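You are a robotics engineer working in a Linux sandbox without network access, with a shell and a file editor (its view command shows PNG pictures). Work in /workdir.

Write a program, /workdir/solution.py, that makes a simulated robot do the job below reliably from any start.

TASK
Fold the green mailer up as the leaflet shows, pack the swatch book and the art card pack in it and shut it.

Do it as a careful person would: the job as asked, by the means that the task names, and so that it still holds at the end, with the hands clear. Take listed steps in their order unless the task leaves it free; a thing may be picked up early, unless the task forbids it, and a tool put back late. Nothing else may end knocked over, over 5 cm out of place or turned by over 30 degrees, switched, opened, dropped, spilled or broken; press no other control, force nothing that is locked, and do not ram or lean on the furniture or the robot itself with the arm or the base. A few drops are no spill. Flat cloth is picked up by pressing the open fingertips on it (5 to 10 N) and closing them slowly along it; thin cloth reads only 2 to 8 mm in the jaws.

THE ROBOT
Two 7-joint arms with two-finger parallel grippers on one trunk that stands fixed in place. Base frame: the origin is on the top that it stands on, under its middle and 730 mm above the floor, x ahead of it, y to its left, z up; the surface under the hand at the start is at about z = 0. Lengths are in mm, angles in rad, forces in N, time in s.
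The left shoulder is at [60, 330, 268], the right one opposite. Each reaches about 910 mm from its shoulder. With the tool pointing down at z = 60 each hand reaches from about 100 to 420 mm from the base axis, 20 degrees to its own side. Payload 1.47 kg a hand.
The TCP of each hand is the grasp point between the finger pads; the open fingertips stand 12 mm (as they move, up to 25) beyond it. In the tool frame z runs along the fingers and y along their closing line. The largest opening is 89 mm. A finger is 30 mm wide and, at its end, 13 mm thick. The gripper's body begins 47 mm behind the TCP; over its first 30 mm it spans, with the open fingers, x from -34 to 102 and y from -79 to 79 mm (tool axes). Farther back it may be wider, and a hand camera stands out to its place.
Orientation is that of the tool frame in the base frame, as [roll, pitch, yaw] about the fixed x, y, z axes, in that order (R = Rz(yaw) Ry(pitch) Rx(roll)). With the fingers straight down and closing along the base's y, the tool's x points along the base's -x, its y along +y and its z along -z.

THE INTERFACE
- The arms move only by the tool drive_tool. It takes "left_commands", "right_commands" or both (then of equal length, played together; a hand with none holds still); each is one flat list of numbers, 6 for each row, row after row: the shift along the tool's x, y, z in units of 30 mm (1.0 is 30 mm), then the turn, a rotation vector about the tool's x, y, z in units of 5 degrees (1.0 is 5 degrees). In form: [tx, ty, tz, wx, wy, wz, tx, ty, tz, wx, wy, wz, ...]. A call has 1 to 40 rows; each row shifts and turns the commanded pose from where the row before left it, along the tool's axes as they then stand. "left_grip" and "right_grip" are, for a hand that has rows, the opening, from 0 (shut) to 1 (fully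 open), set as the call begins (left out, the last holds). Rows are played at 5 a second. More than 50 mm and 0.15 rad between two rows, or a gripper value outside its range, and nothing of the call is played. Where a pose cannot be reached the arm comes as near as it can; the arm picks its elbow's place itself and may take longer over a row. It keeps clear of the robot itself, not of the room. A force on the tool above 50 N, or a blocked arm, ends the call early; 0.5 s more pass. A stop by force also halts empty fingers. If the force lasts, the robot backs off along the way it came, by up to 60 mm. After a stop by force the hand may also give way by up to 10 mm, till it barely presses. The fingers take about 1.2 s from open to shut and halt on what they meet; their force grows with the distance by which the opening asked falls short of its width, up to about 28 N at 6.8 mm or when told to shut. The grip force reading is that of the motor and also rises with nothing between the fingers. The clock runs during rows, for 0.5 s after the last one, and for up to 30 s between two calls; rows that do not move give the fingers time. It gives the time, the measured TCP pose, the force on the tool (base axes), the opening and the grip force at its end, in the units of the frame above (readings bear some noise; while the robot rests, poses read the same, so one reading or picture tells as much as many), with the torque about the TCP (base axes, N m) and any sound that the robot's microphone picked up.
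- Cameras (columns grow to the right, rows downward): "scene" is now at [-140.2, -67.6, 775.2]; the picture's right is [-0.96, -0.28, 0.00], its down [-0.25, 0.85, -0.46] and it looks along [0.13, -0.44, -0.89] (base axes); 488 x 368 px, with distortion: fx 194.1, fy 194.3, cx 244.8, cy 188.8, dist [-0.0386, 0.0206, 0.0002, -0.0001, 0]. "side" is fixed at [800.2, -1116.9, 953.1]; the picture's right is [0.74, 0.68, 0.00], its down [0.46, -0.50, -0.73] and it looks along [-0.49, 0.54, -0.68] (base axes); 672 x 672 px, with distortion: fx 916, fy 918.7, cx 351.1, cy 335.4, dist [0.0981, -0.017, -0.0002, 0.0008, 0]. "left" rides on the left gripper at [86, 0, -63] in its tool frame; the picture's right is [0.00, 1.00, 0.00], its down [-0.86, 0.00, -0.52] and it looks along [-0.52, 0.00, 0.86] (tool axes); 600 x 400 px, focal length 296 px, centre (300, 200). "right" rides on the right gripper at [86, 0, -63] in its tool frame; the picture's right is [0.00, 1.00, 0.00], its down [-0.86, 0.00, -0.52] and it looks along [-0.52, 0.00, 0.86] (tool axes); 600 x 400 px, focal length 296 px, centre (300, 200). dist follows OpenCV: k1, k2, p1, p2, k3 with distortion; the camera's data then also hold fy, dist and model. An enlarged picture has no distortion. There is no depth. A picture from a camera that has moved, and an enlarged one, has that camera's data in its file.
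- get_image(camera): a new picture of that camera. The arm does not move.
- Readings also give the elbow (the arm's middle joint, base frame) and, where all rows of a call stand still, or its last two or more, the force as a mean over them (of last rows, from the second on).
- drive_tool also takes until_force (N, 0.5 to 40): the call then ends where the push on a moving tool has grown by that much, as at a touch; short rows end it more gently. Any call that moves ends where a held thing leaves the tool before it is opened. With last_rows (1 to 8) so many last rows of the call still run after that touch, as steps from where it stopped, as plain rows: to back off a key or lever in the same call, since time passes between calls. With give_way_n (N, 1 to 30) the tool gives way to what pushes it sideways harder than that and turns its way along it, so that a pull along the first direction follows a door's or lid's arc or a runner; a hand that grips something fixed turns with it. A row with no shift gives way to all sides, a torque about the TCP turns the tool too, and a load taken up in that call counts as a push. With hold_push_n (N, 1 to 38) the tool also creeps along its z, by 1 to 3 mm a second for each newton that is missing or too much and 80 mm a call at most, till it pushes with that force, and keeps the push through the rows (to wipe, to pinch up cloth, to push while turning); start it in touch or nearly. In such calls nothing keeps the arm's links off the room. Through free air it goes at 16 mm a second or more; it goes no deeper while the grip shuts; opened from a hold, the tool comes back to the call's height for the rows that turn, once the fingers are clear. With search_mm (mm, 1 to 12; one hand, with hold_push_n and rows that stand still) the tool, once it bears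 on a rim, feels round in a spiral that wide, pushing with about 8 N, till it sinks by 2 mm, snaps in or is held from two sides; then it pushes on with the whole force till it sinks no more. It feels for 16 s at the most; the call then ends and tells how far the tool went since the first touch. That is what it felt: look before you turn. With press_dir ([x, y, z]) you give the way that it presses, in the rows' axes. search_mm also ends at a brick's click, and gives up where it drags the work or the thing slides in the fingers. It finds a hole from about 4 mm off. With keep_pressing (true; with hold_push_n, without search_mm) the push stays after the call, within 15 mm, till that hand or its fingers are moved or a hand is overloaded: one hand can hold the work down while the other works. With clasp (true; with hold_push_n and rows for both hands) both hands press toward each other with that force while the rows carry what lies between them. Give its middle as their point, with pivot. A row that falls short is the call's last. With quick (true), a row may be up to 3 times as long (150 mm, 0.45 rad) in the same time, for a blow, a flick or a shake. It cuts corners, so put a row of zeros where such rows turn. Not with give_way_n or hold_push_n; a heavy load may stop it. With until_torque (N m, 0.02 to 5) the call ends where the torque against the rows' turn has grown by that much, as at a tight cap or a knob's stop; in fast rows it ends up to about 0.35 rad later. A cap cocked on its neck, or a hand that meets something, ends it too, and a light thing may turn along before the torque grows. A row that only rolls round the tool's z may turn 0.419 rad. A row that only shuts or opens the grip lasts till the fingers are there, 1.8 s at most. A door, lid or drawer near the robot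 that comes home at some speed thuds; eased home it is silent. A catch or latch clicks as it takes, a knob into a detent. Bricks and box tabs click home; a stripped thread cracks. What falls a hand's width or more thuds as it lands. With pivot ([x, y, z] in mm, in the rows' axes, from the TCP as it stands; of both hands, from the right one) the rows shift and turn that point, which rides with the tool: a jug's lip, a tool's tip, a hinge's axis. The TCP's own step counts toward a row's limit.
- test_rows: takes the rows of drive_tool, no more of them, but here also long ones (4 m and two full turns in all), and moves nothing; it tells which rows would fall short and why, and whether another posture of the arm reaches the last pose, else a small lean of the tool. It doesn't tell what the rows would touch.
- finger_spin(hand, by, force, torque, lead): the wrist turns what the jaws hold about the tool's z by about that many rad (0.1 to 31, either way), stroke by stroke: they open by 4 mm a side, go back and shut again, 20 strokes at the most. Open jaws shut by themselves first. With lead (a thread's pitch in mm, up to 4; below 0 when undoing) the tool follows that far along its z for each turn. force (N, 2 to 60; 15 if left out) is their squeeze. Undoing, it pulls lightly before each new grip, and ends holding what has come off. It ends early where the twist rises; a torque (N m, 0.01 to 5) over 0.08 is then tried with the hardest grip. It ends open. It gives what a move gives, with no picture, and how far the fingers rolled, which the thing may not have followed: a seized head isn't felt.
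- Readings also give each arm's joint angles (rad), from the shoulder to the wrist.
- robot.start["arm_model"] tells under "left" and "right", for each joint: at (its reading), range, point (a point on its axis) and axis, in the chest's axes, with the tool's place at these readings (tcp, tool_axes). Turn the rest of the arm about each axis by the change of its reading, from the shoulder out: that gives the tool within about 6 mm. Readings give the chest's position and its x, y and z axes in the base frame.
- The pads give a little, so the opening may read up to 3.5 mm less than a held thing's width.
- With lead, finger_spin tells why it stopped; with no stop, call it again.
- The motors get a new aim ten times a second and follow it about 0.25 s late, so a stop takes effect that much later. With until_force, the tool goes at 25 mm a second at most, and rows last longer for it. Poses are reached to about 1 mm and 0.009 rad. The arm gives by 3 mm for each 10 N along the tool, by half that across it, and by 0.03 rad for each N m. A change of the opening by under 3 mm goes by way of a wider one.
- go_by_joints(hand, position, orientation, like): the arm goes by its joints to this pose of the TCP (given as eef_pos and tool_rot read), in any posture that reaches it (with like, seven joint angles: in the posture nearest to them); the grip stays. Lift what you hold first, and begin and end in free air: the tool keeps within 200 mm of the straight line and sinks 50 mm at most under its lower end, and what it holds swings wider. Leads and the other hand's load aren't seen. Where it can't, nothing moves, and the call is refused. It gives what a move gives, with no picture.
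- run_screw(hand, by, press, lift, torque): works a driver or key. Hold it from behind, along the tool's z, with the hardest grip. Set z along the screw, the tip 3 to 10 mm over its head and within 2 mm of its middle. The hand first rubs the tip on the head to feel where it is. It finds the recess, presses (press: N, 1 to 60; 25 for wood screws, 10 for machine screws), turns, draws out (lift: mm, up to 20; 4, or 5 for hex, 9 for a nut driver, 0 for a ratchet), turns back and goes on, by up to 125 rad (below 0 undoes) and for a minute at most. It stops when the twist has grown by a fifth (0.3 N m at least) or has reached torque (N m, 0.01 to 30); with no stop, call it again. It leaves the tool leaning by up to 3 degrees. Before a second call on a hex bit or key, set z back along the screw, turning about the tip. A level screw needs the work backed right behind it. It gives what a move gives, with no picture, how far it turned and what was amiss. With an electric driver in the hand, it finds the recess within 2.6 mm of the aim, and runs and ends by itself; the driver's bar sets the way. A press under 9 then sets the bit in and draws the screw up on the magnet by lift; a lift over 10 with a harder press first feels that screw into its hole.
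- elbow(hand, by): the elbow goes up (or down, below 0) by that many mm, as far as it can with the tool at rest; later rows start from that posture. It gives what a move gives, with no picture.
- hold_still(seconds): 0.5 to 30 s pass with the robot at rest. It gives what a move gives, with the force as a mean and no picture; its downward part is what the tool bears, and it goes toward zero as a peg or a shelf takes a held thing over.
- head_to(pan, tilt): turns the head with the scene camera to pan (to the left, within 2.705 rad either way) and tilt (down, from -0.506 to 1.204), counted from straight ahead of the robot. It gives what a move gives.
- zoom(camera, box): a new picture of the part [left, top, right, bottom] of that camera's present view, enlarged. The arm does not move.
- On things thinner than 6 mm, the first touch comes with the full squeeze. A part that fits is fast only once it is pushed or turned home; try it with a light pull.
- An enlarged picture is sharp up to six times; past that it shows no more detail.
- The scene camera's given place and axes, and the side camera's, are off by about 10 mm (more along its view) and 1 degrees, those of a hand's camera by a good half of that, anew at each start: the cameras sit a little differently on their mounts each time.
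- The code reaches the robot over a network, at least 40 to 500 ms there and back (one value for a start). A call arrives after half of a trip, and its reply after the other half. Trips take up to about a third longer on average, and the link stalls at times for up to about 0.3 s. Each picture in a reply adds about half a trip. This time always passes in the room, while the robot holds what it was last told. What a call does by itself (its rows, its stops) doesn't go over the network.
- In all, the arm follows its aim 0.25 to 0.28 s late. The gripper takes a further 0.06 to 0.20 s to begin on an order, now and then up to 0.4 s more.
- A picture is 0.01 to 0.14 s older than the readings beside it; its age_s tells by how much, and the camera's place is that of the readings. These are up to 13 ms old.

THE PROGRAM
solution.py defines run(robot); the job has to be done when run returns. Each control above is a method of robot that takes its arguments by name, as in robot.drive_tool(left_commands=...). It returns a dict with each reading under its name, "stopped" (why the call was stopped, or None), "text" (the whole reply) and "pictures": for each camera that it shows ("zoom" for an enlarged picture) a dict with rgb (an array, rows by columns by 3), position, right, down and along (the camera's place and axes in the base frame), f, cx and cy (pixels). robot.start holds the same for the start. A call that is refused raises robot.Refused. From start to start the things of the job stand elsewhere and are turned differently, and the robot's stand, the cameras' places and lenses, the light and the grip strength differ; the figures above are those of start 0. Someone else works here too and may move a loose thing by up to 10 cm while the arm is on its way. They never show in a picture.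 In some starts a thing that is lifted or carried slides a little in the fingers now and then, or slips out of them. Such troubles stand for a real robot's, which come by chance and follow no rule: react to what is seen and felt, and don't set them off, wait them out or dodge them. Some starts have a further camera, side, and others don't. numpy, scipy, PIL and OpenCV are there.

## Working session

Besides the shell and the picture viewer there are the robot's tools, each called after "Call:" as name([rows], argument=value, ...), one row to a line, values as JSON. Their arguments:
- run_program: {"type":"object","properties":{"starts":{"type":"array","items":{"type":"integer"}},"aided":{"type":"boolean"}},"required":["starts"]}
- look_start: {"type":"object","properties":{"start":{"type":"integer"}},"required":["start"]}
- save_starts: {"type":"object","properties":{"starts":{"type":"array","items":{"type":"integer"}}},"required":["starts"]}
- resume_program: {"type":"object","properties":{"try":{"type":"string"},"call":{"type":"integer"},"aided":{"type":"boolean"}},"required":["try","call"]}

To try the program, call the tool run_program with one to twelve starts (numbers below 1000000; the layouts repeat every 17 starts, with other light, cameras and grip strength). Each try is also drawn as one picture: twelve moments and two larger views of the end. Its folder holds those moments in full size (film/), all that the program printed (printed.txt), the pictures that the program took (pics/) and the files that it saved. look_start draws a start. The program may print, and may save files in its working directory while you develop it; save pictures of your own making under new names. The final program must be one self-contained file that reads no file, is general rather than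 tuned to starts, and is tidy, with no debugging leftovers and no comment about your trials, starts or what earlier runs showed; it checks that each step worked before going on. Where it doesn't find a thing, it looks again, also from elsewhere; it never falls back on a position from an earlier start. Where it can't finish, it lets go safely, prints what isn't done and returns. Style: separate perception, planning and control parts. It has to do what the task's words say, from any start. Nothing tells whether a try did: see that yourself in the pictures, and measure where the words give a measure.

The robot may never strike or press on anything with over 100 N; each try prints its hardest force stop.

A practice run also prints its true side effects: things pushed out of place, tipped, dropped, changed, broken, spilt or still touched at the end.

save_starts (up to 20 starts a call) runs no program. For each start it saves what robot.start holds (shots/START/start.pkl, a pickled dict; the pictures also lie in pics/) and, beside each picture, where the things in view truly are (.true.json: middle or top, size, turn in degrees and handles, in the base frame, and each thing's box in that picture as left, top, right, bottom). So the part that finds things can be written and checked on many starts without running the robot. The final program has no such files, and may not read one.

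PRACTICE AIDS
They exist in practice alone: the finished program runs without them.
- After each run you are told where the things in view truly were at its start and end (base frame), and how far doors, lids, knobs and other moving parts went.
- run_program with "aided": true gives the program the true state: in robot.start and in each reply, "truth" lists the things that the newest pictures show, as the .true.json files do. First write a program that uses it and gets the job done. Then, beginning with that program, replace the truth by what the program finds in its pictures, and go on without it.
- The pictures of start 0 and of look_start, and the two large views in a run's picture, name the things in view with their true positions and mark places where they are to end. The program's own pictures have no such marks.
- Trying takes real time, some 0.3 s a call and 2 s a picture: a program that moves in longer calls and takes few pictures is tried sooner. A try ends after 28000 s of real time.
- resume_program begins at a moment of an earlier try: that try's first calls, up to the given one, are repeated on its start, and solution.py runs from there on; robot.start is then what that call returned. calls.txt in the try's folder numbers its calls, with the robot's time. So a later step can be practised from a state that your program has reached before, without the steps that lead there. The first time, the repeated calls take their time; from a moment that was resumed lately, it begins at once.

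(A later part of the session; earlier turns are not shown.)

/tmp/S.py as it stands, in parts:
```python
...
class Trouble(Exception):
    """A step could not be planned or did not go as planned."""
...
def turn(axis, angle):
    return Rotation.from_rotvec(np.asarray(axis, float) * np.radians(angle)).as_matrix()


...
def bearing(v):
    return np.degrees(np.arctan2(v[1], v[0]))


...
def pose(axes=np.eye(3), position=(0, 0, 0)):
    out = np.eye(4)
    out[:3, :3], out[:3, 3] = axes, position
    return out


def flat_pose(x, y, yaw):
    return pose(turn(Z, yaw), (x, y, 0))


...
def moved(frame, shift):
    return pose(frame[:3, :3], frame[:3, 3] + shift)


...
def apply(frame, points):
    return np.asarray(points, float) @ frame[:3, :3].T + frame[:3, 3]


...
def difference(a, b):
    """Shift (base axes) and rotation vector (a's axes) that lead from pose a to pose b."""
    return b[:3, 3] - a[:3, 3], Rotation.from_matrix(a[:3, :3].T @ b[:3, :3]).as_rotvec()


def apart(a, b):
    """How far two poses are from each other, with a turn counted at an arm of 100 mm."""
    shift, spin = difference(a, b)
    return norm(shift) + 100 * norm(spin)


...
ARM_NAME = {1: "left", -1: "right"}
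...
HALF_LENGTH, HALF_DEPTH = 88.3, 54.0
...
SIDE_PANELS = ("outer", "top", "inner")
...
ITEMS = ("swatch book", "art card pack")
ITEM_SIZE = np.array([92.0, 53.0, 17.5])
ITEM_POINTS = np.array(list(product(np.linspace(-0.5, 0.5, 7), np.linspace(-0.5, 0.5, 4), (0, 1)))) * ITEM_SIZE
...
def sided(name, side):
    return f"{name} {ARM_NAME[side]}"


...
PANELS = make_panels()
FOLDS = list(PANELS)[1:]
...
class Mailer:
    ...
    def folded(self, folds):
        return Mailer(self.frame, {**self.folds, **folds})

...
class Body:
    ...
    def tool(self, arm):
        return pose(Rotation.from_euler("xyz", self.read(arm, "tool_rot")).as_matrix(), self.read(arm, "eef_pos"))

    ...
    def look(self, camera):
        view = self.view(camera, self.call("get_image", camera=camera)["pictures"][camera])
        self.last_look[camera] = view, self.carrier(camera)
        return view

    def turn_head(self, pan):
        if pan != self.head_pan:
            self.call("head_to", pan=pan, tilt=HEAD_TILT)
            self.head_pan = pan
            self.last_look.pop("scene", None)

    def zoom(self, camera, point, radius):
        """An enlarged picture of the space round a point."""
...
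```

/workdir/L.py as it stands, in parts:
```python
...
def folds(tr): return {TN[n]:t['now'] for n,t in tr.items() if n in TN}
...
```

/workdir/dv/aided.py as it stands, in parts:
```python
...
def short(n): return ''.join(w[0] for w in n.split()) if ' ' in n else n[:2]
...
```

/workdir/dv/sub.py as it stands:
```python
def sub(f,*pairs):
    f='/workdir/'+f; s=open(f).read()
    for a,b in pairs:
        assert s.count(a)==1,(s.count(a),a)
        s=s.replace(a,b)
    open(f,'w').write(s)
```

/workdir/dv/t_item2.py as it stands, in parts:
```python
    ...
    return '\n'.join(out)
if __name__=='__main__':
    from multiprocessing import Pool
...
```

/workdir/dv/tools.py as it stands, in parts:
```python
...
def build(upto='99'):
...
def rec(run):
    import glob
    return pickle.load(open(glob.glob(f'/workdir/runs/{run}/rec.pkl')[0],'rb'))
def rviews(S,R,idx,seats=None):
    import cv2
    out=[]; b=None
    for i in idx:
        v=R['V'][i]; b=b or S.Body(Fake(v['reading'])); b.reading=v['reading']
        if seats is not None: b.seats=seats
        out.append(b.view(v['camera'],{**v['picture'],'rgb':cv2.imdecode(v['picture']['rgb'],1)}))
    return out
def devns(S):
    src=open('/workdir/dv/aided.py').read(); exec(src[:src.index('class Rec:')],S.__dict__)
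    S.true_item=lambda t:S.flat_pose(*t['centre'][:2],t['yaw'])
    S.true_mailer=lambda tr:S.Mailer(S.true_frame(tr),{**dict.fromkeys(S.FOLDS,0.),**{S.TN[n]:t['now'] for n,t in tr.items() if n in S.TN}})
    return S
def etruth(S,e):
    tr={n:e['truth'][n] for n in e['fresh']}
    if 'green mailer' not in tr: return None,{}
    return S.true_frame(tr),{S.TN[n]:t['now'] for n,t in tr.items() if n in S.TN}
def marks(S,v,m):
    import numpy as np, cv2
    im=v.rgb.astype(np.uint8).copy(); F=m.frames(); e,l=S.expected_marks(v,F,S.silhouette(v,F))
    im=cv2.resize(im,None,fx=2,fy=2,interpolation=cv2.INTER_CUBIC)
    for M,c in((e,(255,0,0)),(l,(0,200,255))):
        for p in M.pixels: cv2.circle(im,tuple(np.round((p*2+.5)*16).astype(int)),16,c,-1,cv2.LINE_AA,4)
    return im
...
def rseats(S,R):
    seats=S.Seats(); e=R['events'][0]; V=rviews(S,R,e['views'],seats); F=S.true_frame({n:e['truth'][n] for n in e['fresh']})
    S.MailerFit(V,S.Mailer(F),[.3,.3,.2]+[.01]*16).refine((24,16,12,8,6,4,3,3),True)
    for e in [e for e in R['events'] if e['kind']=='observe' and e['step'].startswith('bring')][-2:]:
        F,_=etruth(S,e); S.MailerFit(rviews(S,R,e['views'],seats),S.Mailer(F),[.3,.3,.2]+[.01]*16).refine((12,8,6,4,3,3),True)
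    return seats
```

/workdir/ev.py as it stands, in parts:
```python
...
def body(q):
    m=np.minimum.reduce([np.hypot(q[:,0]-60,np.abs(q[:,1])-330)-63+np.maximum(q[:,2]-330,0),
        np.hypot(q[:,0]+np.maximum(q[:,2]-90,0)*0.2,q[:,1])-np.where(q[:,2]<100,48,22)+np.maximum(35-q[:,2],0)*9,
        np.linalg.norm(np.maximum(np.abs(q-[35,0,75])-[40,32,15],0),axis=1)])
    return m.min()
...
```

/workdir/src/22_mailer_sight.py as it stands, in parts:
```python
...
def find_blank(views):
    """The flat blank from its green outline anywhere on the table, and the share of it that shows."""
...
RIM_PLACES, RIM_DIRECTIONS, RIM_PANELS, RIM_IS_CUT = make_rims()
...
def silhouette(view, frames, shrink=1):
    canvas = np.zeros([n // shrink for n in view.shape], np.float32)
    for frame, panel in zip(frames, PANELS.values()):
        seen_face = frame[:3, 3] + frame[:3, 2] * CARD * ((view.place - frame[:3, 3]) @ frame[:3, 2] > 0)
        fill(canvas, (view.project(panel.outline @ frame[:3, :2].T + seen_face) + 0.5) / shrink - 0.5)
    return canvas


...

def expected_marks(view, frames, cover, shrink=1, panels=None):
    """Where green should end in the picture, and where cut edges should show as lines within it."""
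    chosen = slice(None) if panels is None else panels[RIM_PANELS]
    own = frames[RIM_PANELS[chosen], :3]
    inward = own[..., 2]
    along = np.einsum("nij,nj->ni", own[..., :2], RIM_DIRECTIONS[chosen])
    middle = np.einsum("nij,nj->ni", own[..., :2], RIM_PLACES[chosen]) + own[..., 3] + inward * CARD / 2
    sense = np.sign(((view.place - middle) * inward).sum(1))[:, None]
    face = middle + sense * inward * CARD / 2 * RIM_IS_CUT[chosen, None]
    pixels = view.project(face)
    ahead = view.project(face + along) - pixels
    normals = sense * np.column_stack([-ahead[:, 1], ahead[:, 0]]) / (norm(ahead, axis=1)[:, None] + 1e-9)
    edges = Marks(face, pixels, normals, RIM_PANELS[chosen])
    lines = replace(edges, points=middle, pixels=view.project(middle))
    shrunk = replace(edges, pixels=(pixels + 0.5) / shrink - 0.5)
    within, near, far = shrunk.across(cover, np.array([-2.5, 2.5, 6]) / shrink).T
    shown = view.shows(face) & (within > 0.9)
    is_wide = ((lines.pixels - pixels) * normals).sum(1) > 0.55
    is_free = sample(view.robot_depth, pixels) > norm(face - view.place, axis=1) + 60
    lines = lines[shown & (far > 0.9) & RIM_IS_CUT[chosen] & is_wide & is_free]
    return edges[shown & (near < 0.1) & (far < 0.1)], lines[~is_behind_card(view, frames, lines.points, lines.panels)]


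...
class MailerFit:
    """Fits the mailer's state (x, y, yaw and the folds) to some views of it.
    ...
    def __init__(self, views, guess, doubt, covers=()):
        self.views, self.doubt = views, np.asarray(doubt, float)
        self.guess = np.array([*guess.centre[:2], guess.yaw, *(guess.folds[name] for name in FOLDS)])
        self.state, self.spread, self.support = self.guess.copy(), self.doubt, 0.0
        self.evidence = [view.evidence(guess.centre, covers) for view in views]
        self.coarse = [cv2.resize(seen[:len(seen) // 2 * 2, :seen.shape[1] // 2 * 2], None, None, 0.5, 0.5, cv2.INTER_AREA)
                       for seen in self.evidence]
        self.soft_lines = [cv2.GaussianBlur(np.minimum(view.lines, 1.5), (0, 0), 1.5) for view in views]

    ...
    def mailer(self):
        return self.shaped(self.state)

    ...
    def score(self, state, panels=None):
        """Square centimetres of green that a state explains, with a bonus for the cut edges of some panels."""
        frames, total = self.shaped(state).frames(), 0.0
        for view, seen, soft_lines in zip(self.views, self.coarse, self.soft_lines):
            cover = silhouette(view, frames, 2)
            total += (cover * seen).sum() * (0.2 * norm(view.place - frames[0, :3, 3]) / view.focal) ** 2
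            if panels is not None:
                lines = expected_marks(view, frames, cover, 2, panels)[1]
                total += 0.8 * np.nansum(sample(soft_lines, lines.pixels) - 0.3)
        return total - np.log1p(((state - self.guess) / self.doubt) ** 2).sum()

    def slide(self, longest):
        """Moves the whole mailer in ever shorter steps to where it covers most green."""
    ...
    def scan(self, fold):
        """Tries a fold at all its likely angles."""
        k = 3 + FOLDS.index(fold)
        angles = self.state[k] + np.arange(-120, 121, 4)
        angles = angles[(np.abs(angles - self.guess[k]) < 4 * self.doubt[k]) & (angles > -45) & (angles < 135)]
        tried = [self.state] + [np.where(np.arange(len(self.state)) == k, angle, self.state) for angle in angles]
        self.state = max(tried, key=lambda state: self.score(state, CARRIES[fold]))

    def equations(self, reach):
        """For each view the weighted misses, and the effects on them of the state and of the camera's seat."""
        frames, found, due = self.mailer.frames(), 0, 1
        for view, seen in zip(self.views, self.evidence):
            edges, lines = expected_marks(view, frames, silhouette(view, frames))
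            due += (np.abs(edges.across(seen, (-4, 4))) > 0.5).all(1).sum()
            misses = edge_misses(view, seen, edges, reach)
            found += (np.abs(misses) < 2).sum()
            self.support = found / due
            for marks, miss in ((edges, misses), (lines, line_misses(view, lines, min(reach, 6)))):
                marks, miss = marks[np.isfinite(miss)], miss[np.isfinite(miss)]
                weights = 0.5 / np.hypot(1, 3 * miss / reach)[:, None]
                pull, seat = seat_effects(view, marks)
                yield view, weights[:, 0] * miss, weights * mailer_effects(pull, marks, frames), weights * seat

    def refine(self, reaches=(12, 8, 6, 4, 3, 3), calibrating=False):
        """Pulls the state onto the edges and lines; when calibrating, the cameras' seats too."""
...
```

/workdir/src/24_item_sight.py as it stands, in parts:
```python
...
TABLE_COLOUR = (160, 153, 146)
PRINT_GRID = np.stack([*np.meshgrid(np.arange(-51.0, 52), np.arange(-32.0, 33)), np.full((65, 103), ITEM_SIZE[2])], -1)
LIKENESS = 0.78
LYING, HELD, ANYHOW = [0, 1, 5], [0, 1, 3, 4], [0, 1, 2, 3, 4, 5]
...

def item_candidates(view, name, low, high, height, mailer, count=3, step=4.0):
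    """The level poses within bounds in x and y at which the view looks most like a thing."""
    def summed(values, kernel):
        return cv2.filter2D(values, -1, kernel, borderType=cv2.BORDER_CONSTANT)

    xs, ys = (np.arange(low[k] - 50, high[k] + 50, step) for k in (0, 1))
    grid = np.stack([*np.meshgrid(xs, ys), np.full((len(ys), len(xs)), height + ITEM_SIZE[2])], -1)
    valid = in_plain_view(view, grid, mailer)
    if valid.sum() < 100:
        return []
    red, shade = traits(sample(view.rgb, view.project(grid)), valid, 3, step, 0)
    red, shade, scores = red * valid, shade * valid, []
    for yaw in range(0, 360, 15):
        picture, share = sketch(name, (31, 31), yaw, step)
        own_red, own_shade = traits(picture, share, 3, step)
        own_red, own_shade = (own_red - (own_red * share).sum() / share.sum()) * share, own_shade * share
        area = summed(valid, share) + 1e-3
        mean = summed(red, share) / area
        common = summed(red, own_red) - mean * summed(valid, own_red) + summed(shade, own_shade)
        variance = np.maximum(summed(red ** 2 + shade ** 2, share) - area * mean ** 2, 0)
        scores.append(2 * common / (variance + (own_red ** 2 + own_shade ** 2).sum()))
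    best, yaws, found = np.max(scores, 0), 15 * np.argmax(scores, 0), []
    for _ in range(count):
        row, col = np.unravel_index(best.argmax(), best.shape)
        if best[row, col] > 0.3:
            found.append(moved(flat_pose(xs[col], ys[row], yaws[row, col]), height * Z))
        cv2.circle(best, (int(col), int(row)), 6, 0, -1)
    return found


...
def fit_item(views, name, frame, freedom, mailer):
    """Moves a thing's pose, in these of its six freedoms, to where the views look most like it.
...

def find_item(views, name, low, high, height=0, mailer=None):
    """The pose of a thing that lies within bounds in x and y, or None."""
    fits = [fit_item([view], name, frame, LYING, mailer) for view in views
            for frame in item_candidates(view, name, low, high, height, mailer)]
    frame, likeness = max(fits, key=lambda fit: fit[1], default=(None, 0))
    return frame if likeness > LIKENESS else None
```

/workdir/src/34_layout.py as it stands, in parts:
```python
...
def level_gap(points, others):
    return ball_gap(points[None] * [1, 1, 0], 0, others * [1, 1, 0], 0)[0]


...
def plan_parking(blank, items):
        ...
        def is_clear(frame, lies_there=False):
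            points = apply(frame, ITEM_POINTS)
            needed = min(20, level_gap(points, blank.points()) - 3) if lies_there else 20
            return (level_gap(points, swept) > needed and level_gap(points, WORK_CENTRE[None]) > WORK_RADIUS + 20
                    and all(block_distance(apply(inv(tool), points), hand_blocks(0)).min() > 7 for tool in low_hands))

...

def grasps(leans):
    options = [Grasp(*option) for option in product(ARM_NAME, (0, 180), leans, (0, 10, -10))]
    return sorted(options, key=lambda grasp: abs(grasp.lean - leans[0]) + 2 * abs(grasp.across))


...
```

```bash
cd /workdir; cat runs/076_start6/printed.txt | tail -5; sh lg 076_start6 170
```

```text
DONE (245,76,90) fr87 ba91 li91 tu88 bel90 fel89 wl89 ol90 tl92 il88 ber90 fer89 wr91 or90 tr90 ir89
1609s 504 calls {'go_by_joints': 301, 'head_to': 4, 'get_image': 120, 'zoom': 116, 'drive_tool': 935, 'hold_still': 8}
runs/076_start6
0 @0 find the mailer and th F1 (265,-9,92)  
1 @13 put the things aside F1 (265,-9,92)  
2 @30 bring the blank before F6 (224,3,92)  
3 @76 raise the front wall F30 (222,4,94) fr70 
4 @100 crease the back wall F19 (262,119,90) fr42 ba31 
5 @126 stand the long walls u F30 (254,120,88) fr69 ba85 li5 bel-20 
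6 @160 fold the right ears in F3 (226,-27,128) fr88 ba76 li5 bel-19 ber82 fer90 
7 @182 raise the right side f F6 (214,29,105) fr88 ba76 li5 bel-18 ber82 fer89 or38 
8 @196 roll the right side in F30 (214,30,105) fr88 ba84 li6 bel-18 ber90 fer89 or90 tr91 ir88 
9 @259 fold the left ears in F9 (224,25,52) fr86 ba84 li5 bel88 fel88 ber89 fer89 or90 tr91 ir89 
10 @288 raise the left side fl F2 (214,-29,75) fr87 ba84 li5 bel88 fel88 ol40 ber89 fer89 or90 tr91 ir89 
11 @302 roll the left side in F29 (215,-29,75) fr88 ba85 li5 bel90 fel89 ol90 tl92 il87 ber89 fer89 or90 tr91 ir89 
12 @355 pack the swatch book F2 (236,2,90) fr84 ba85 li5 bel90 fel89 ol90 tl92 il87 ber89 fer89 or90 tr91 ir89 
13 @380 pack the art card pack F1 (236,0,90) fr84 ba85 li5 bel90 fel89 ol90 tl92 il87 ber89 fer89 or90 tr91 ir89 
14 @402 fold the tuck flap F8 (221,30,125) fr87 ba84 tu63 bel89 fel89 ol90 tl92 il87 ber89 fer89 or90 tr90 ir89 
15 @421 fold the right wing F4 (221,30,125) fr87 ba90 tu63 bel90 fel89 ol90 tl92 il87 ber89 fer89 wr91 or90 tr90 ir89 
16 @435 fold the left wing F4 (222,-29,55) fr87 ba91 tu52 bel90 fel89 wl91 ol90 tl92 il88 ber90 fer89 wr91 or90 tr90 ir89 
17 @463 shut the lid F6 (244,73,90) fr87 ba90 li85 tu94 bel90 fel89 wl89 ol90 tl92 il88 ber90 fer89 wr91 or90 tr90 ir89 
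18 @488 press the lid home F30 (245,76,90) fr87 ba91 li91 tu88 bel90 fel89 wl89 ol90 tl92 il88 ber90 fer89 wr91 or90 tr90 ir89 
```

```bash
cd /workdir; cat > src/42_sight.py <<'EOF'
# ======================================================================================
# Control: looking
# ======================================================================================

NOWHERE = np.array([[-9e3, 0, 0]])
TABLE_LOW, TABLE_HIGH = (-80, -820), (420, 820)
CALIBRATION_REACHES = (24, 16, 12, 8, 6, 4, 3, 3)


class Sight:
    """Takes the pictures and keeps what is known of the mailer and the things."""

    def __init__(self, body):
        self.body = body
        self.mailer, self.items, self.packed = None, {}, {}
        self.missing = {"mailer", *ITEMS}
        self.changed, self.loose = set(), set()

    def item_points(self, but=None):
        return np.vstack([NOWHERE] + [apply(frame, ITEM_POINTS) for name, frame in self.items.items() if name != but])

    def obstacles(self, but=None):
        """Points on all that lies on the table."""
        return np.vstack([self.item_points(but), self.mailer.points() if self.mailer else NOWHERE])

    def covers(self):
        frames = [*self.items.values(), *(self.mailer.frame @ frame for frame in self.packed.values())]
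        return [apply(frame, 1.1 * ITEM_POINTS) for frame in frames]

    def head_zoom(self, point, radius):
        self.body.turn_head(0.0 if abs(point[1]) < 230 else 0.9 * np.sign(point[1]))
        return self.body.zoom("scene", np.asarray(point, float), radius)

    def views_of(self, point, radius):
        """Enlarged pictures of a place from the head and from the hands that wait above it."""
        cameras = [name for arm, name in ARM_NAME.items() if self.body.tool(arm)[2, 3] > 300]
        return [self.head_zoom(point, radius)] + [self.body.zoom(camera, point, radius) for camera in cameras]

    def table_views(self):
        return ([self.head_zoom((160, y, 0), 330) for y in (480, -480, 0)]
                + [self.body.look(camera) for camera in ARM_NAME.values()])

    def find_missing(self, views):
        if "mailer" in self.missing:
            blank, share = find_blank(views)
            if share > 0.6 and self.calibrate(views, blank):
                self.missing.remove("mailer")
        for name in self.missing & set(ITEMS):
            frame = find_item(views, name, TABLE_LOW, TABLE_HIGH, self.mailer)
            if frame is not None:
                self.items[name] = frame
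                self.missing.remove(name)

    # ---- the mailer ------------------------------------------------------------------

    def calibrate(self, views, blank):
        """Learns from views of the flat blank where it lies and how the cameras sit. Tells whether they agree."""
        seats = self.body.seats
        before = seats.values, seats.knowledge
        fit = MailerFit(views, blank, [15, 15, 5] + [0.01] * len(FOLDS), self.covers())
        fit.refine(CALIBRATION_REACHES, calibrating=True)
        if fit.support > 0.8:
            self.mailer = fit.mailer
        else:
            seats.values, seats.knowledge = before
        return fit.support > 0.8

    def expect(self, folds, frame=None):
        self.mailer = Mailer(self.mailer.frame if frame is None else frame, {**self.mailer.folds, **folds})
        self.changed |= set(folds)
        self.loose |= set(folds)

    def settle(self, folds):
        """These folds are held at these angles from now on."""
        self.mailer = self.mailer.folded(folds)
        self.loose -= set(folds)

    def fold_doubt(self, fold, drift):
        if fold in self.changed:
            return max(15, min(drift, 30))
        return (8 if fold == "back" else 3) if fold in self.loose else 0.3

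    def mailer_views(self, drift=0):
        points = self.mailer.points()
        middle = (points.min(0) + points.max(0)) / 2
        return self.views_of(middle, 0.9 * norm(points - middle, axis=1).max() + 25 + drift / 2)

    def fit_mailer(self, views, drift):
        doubts = {fold: self.fold_doubt(fold, drift) for fold in FOLDS}
        fit = MailerFit(views, self.mailer, [drift, drift, drift / 2, *doubts.values()], self.covers())
        for longest in (drift / 2, 6)[:1 + (drift > 30 and bool(self.loose))]:
            if drift > 6:
                fit.slide(longest)
            for fold in FOLDS:
                if doubts[fold] > 3:
                    fit.scan(fold)
            fit.refine()
        return fit

    def observe(self, drift):
        """Finds the mailer's place and folds, within `drift` of what is expected or else farther off."""
        fit = self.fit_mailer(self.mailer_views(drift), drift)
        if fit.support < 0.68:
            fit = max(fit, self.fit_mailer(self.mailer_views(100), 100), key=lambda each: each.support)
        if fit.support < 0.45:
            raise Trouble("the mailer does not look as expected")
        self.mailer, self.changed = fit.mailer, set()

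    def confirm(self):
        """A last look before a hand goes down: is the mailer still where it was?"""
        fit = MailerFit(self.mailer_views(), self.mailer, [30, 30, 15] + [1] * len(FOLDS), self.covers())
        fit.slide(32)
        if apart(fit.mailer.frame, self.mailer.frame) > 18:
            self.mailer = fit.mailer
            raise Trouble("the mailer has been moved")

    # ---- the things ------------------------------------------------------------------

    def look_at_item(self, name, arm):
        """Updates a thing's place from a hand above it; it has to be about where it was."""
        view, known = self.body.look(ARM_NAME[arm]), self.items[name]
        frame, likeness = fit_item([view], name, known, LYING, self.mailer)
        if likeness < LIKENESS:
            frame = find_item([view], name, known[:2, 3] - 120, known[:2, 3] + 120, self.mailer)
        if frame is None:
            self.missing.add(name)
            raise Trouble(f"the {name} is not where it was")
        self.items[name] = frame
        if apart(frame, known) > 35:
            raise Trouble(f"the {name} has been moved")

    def look_at_held(self, name, arm, holding):
        """The tool's pose in the frame of the held thing, which may have slid along the pads."""
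        nominal = self.body.tool(arm) @ inv(holding)
        frame, likeness = fit_item([self.body.look(ARM_NAME[arm])], name, nominal, HELD, None)
        shift, spin = difference(np.eye(4), inv(nominal) @ frame)
        return holding if likeness < 0.55 else inv(pose(turn(Y, np.degrees(spin[1])), shift[0] * X)) @ holding

    def look_in_box(self, name, frame):
        """Checks that a thing lies flat on the floor of the box, near this pose in the box's frame."""
        box = self.mailer.frame
        frame, likeness = fit_item(self.views_of(box[:3, 3], 110), name, box @ frame, LYING, self.mailer)
        if likeness < 0.68 or not is_in_box(inv(box) @ frame):
            self.packed.pop(name, None)
            self.missing.add(name)
            raise Trouble(f"the {name} does not lie in the box")
        self.packed[name] = inv(box) @ frame


EOF
python3 - <<'EOF'
import sys; sys.path.insert(0,'dv')
from sub import sub
sub('src/24_item_sight.py',
("def find_item(views, name, low, high, height=0, mailer=None):","def find_item(views, name, low, high, mailer):"),
("item_candidates(view, name, low, high, height, mailer)]","item_candidates(view, name, low, high, mailer)]"),
("def item_candidates(view, name, low, high, height, mailer, count=3","def item_candidates(view, name, low, high, mailer, count=3"),
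("height + ITEM_SIZE[2])], -1)","ITEM_SIZE[2])], -1)"),
("found.append(moved(flat_pose(xs[col], ys[row], yaws[row, col]), height * Z))","found.append(flat_pose(xs[col], ys[row], yaws[row, col]))"))
sub('src/34_layout.py',
("def grasps(leans):",'''def is_in_box(frame):
    """Whether a thing at this pose in the mailer's frame is within the walls."""
    x, y, _ = apply(frame, ITEM_POINTS).T
    return np.abs(x).max() < 80 and np.abs(y).max() < HALF_DEPTH + 3


def grasps(leans):'''),
("needed = min(20, level_gap(points, blank.points()) - 3) if","needed = np.clip(level_gap(points, blank.points()) - 3, 9, 20) if"))
sub('src/22_mailer_sight.py',
("""        self.evidence = [view.evidence""","""        rolled = [side for side in ARM_NAME if min(guess.folds[sided(name, side)] for name in SIDE_PANELS) > 70]
        enclosed = [sided(name, side) for name in ("back ear", "front ear", "inner") for side in rolled]
        self.outside = ~np.isin(list(PANELS), enclosed)
        self.evidence = [view.evidence"""),
("expected_marks(view, frames, silhouette(view, frames))","expected_marks(view, frames, silhouette(view, frames), self.outside)"),
("expected_marks(view, frames, cover, 2, panels)[1]","expected_marks(view, frames, cover, panels & self.outside, 2)[1]"),
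("def expected_marks(view, frames, cover, shrink=1, panels=None):","def expected_marks(view, frames, cover, panels, shrink=1):"),
("chosen = slice(None) if panels is None else panels[RIM_PANELS]","chosen = panels[RIM_PANELS]"),
("np.arange(-120, 121, 4)","np.arange(-120, 121, 4 if self.doubt[k] > 10 else 2)"))
sub('dv/tools.py',("S.expected_marks(v,F,S.silhouette(v,F))","S.expected_marks(v,F,S.silhouette(v,F),np.ones(17,bool))"))
EOF
cat > dv/t_fit.py <<'EOF'
import sys,os; sys.path.insert(0,'/workdir/dv')
from tools import *
import numpy as np
S=devns(build('59')); exec(os.environ.get('SET',''),S.__dict__)
def one(run):
    R=rec(run); seats=rseats(S,R); out=[]
    E=[e for e in R['events'] if e['kind']=='observe' and not e['step'].startswith('bring')]
    sg=S.Sight(None); sg.mailer=S.Mailer(np.eye(4))
    for e in E:
        F,T=etruth(S,e)
        if F is None: continue
        ch={n:e['guess'][1][n] for n in e['changed']}
        if e['step'].startswith('stand'):
            side=-np.sign(F[1,3]); ch.update({'lid':3,S.sided('back ear',-side):-18,S.sided('back ear',side):0})
        sg.expect(ch,e['guess'][0]); sg.packed=e['packed']; t0=time.time(); V=rviews(S,R,e['views'],seats)
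        d=e['drift']; fit=sg.fit_mailer(V,d); m=sg.mailer=fit.mailer; sg.changed=set(); dp=S.inv(F)@m.frame
        for s in(1,-1):
            if m.folds[S.sided('outer',s)]>78: sg.settle({S.sided(n,s):a for n,a in zip(('outer','top','inner','back ear','front ear'),(90,92,88,89,89))})
        errs=' '.join(f"{S.short(n)}{T[n]:.0f}{m.folds[n]-T[n]:+.0f}" for i,n in enumerate(S.FOLDS) if n in T and abs(m.folds[n]-T[n])>(3 if n in('back','lid') else 5))
        if errs or np.abs(dp[:2,3]).max()>1.5 or fit.support<.8: out.append(f"{run} {R['events'].index(e):2} {e['step'][:14]:14} d{d} s{fit.support:.2f} {dp[0,3]:4.1f} {dp[1,3]:4.1f} {S.bearing(dp[:3,0]):4.1f} {errs} {time.time()-t0:.0f}s")
    return out
if __name__=='__main__':
    from multiprocessing import Pool
    with Pool(2) as P:
        for o in P.map(one,sys.argv[1:],1): print('\n'.join(o))
EOF
export OMP_NUM_THREADS=1 OPENBLAS_NUM_THREADS=1; time python3 dv/t_fit.py 076_start6 076_start5 074_start6 075_start5 076_start7 076_start15
```

```text
076_start6 13 fold the right d6 s0.88 -2.5 -0.0  0.0  1s
076_start6 17 roll the right d6 s0.96  0.1 -0.1 -0.3 ber90-6 2s
076_start6 19 fold the left  d6 s0.74  0.7 -1.0  0.0 li5+4 1s
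076_start6 43 press the lid  d6 s0.93 -0.3 -0.8  0.1 li91-6 1s
076_start5 34 roll the right d6 s0.98  0.4  0.1 -0.2 ir86+6 1s
076_start5 40 roll the left  d6 s0.93  0.2 -0.0  0.0 tl94-6 il86+6 2s
076_start5 54 fold the right d6 s0.86  1.7 -0.1 -0.5  1s
076_start5 60 press the lid  d6 s0.92  0.0 -0.8 -0.2 li90-4 2s
074_start6 11 fold the right d6 s0.92 -2.1  0.2  0.1 li1+3 2s
074_start6 16 roll the right d6 s0.67 -0.2 -0.1 -0.1  1s
075_start5 16 stand the long d10 s0.97  0.1 -0.8 -0.3 li1+4 2s
075_start5 17 fold the right d6 s1.01  0.1  0.1 -0.2 li1+3 1s
075_start5 18 fold the right d6 s0.96  0.8 -0.2 -0.2 li1+3 2s
075_start5 19 roll the right d6 s0.96  1.4  0.3 -0.0 li1+3 2s
075_start5 20 roll the right d6 s0.90 -0.3 -0.2 -0.2 ir70+20 1s
075_start5 22 roll the right d40 s0.94  0.1 -0.1 -0.1 ir70+18 3s
075_start5 23 roll the right d6 s0.93  0.2  0.1 -0.2 ir70+17 1s
075_start5 24 roll the right d6 s0.60  2.7 -0.8  0.3 or51+10 1s
076_start7 14 stand the long d10 s0.96  0.3  0.4  0.1 li1+3 2s
076_start7 16 fold the left  d40 s0.96  0.2  0.4  0.1 li1+3 2s

real	1m12.175s
user	1m40.159s
sys	0m0.827s
```

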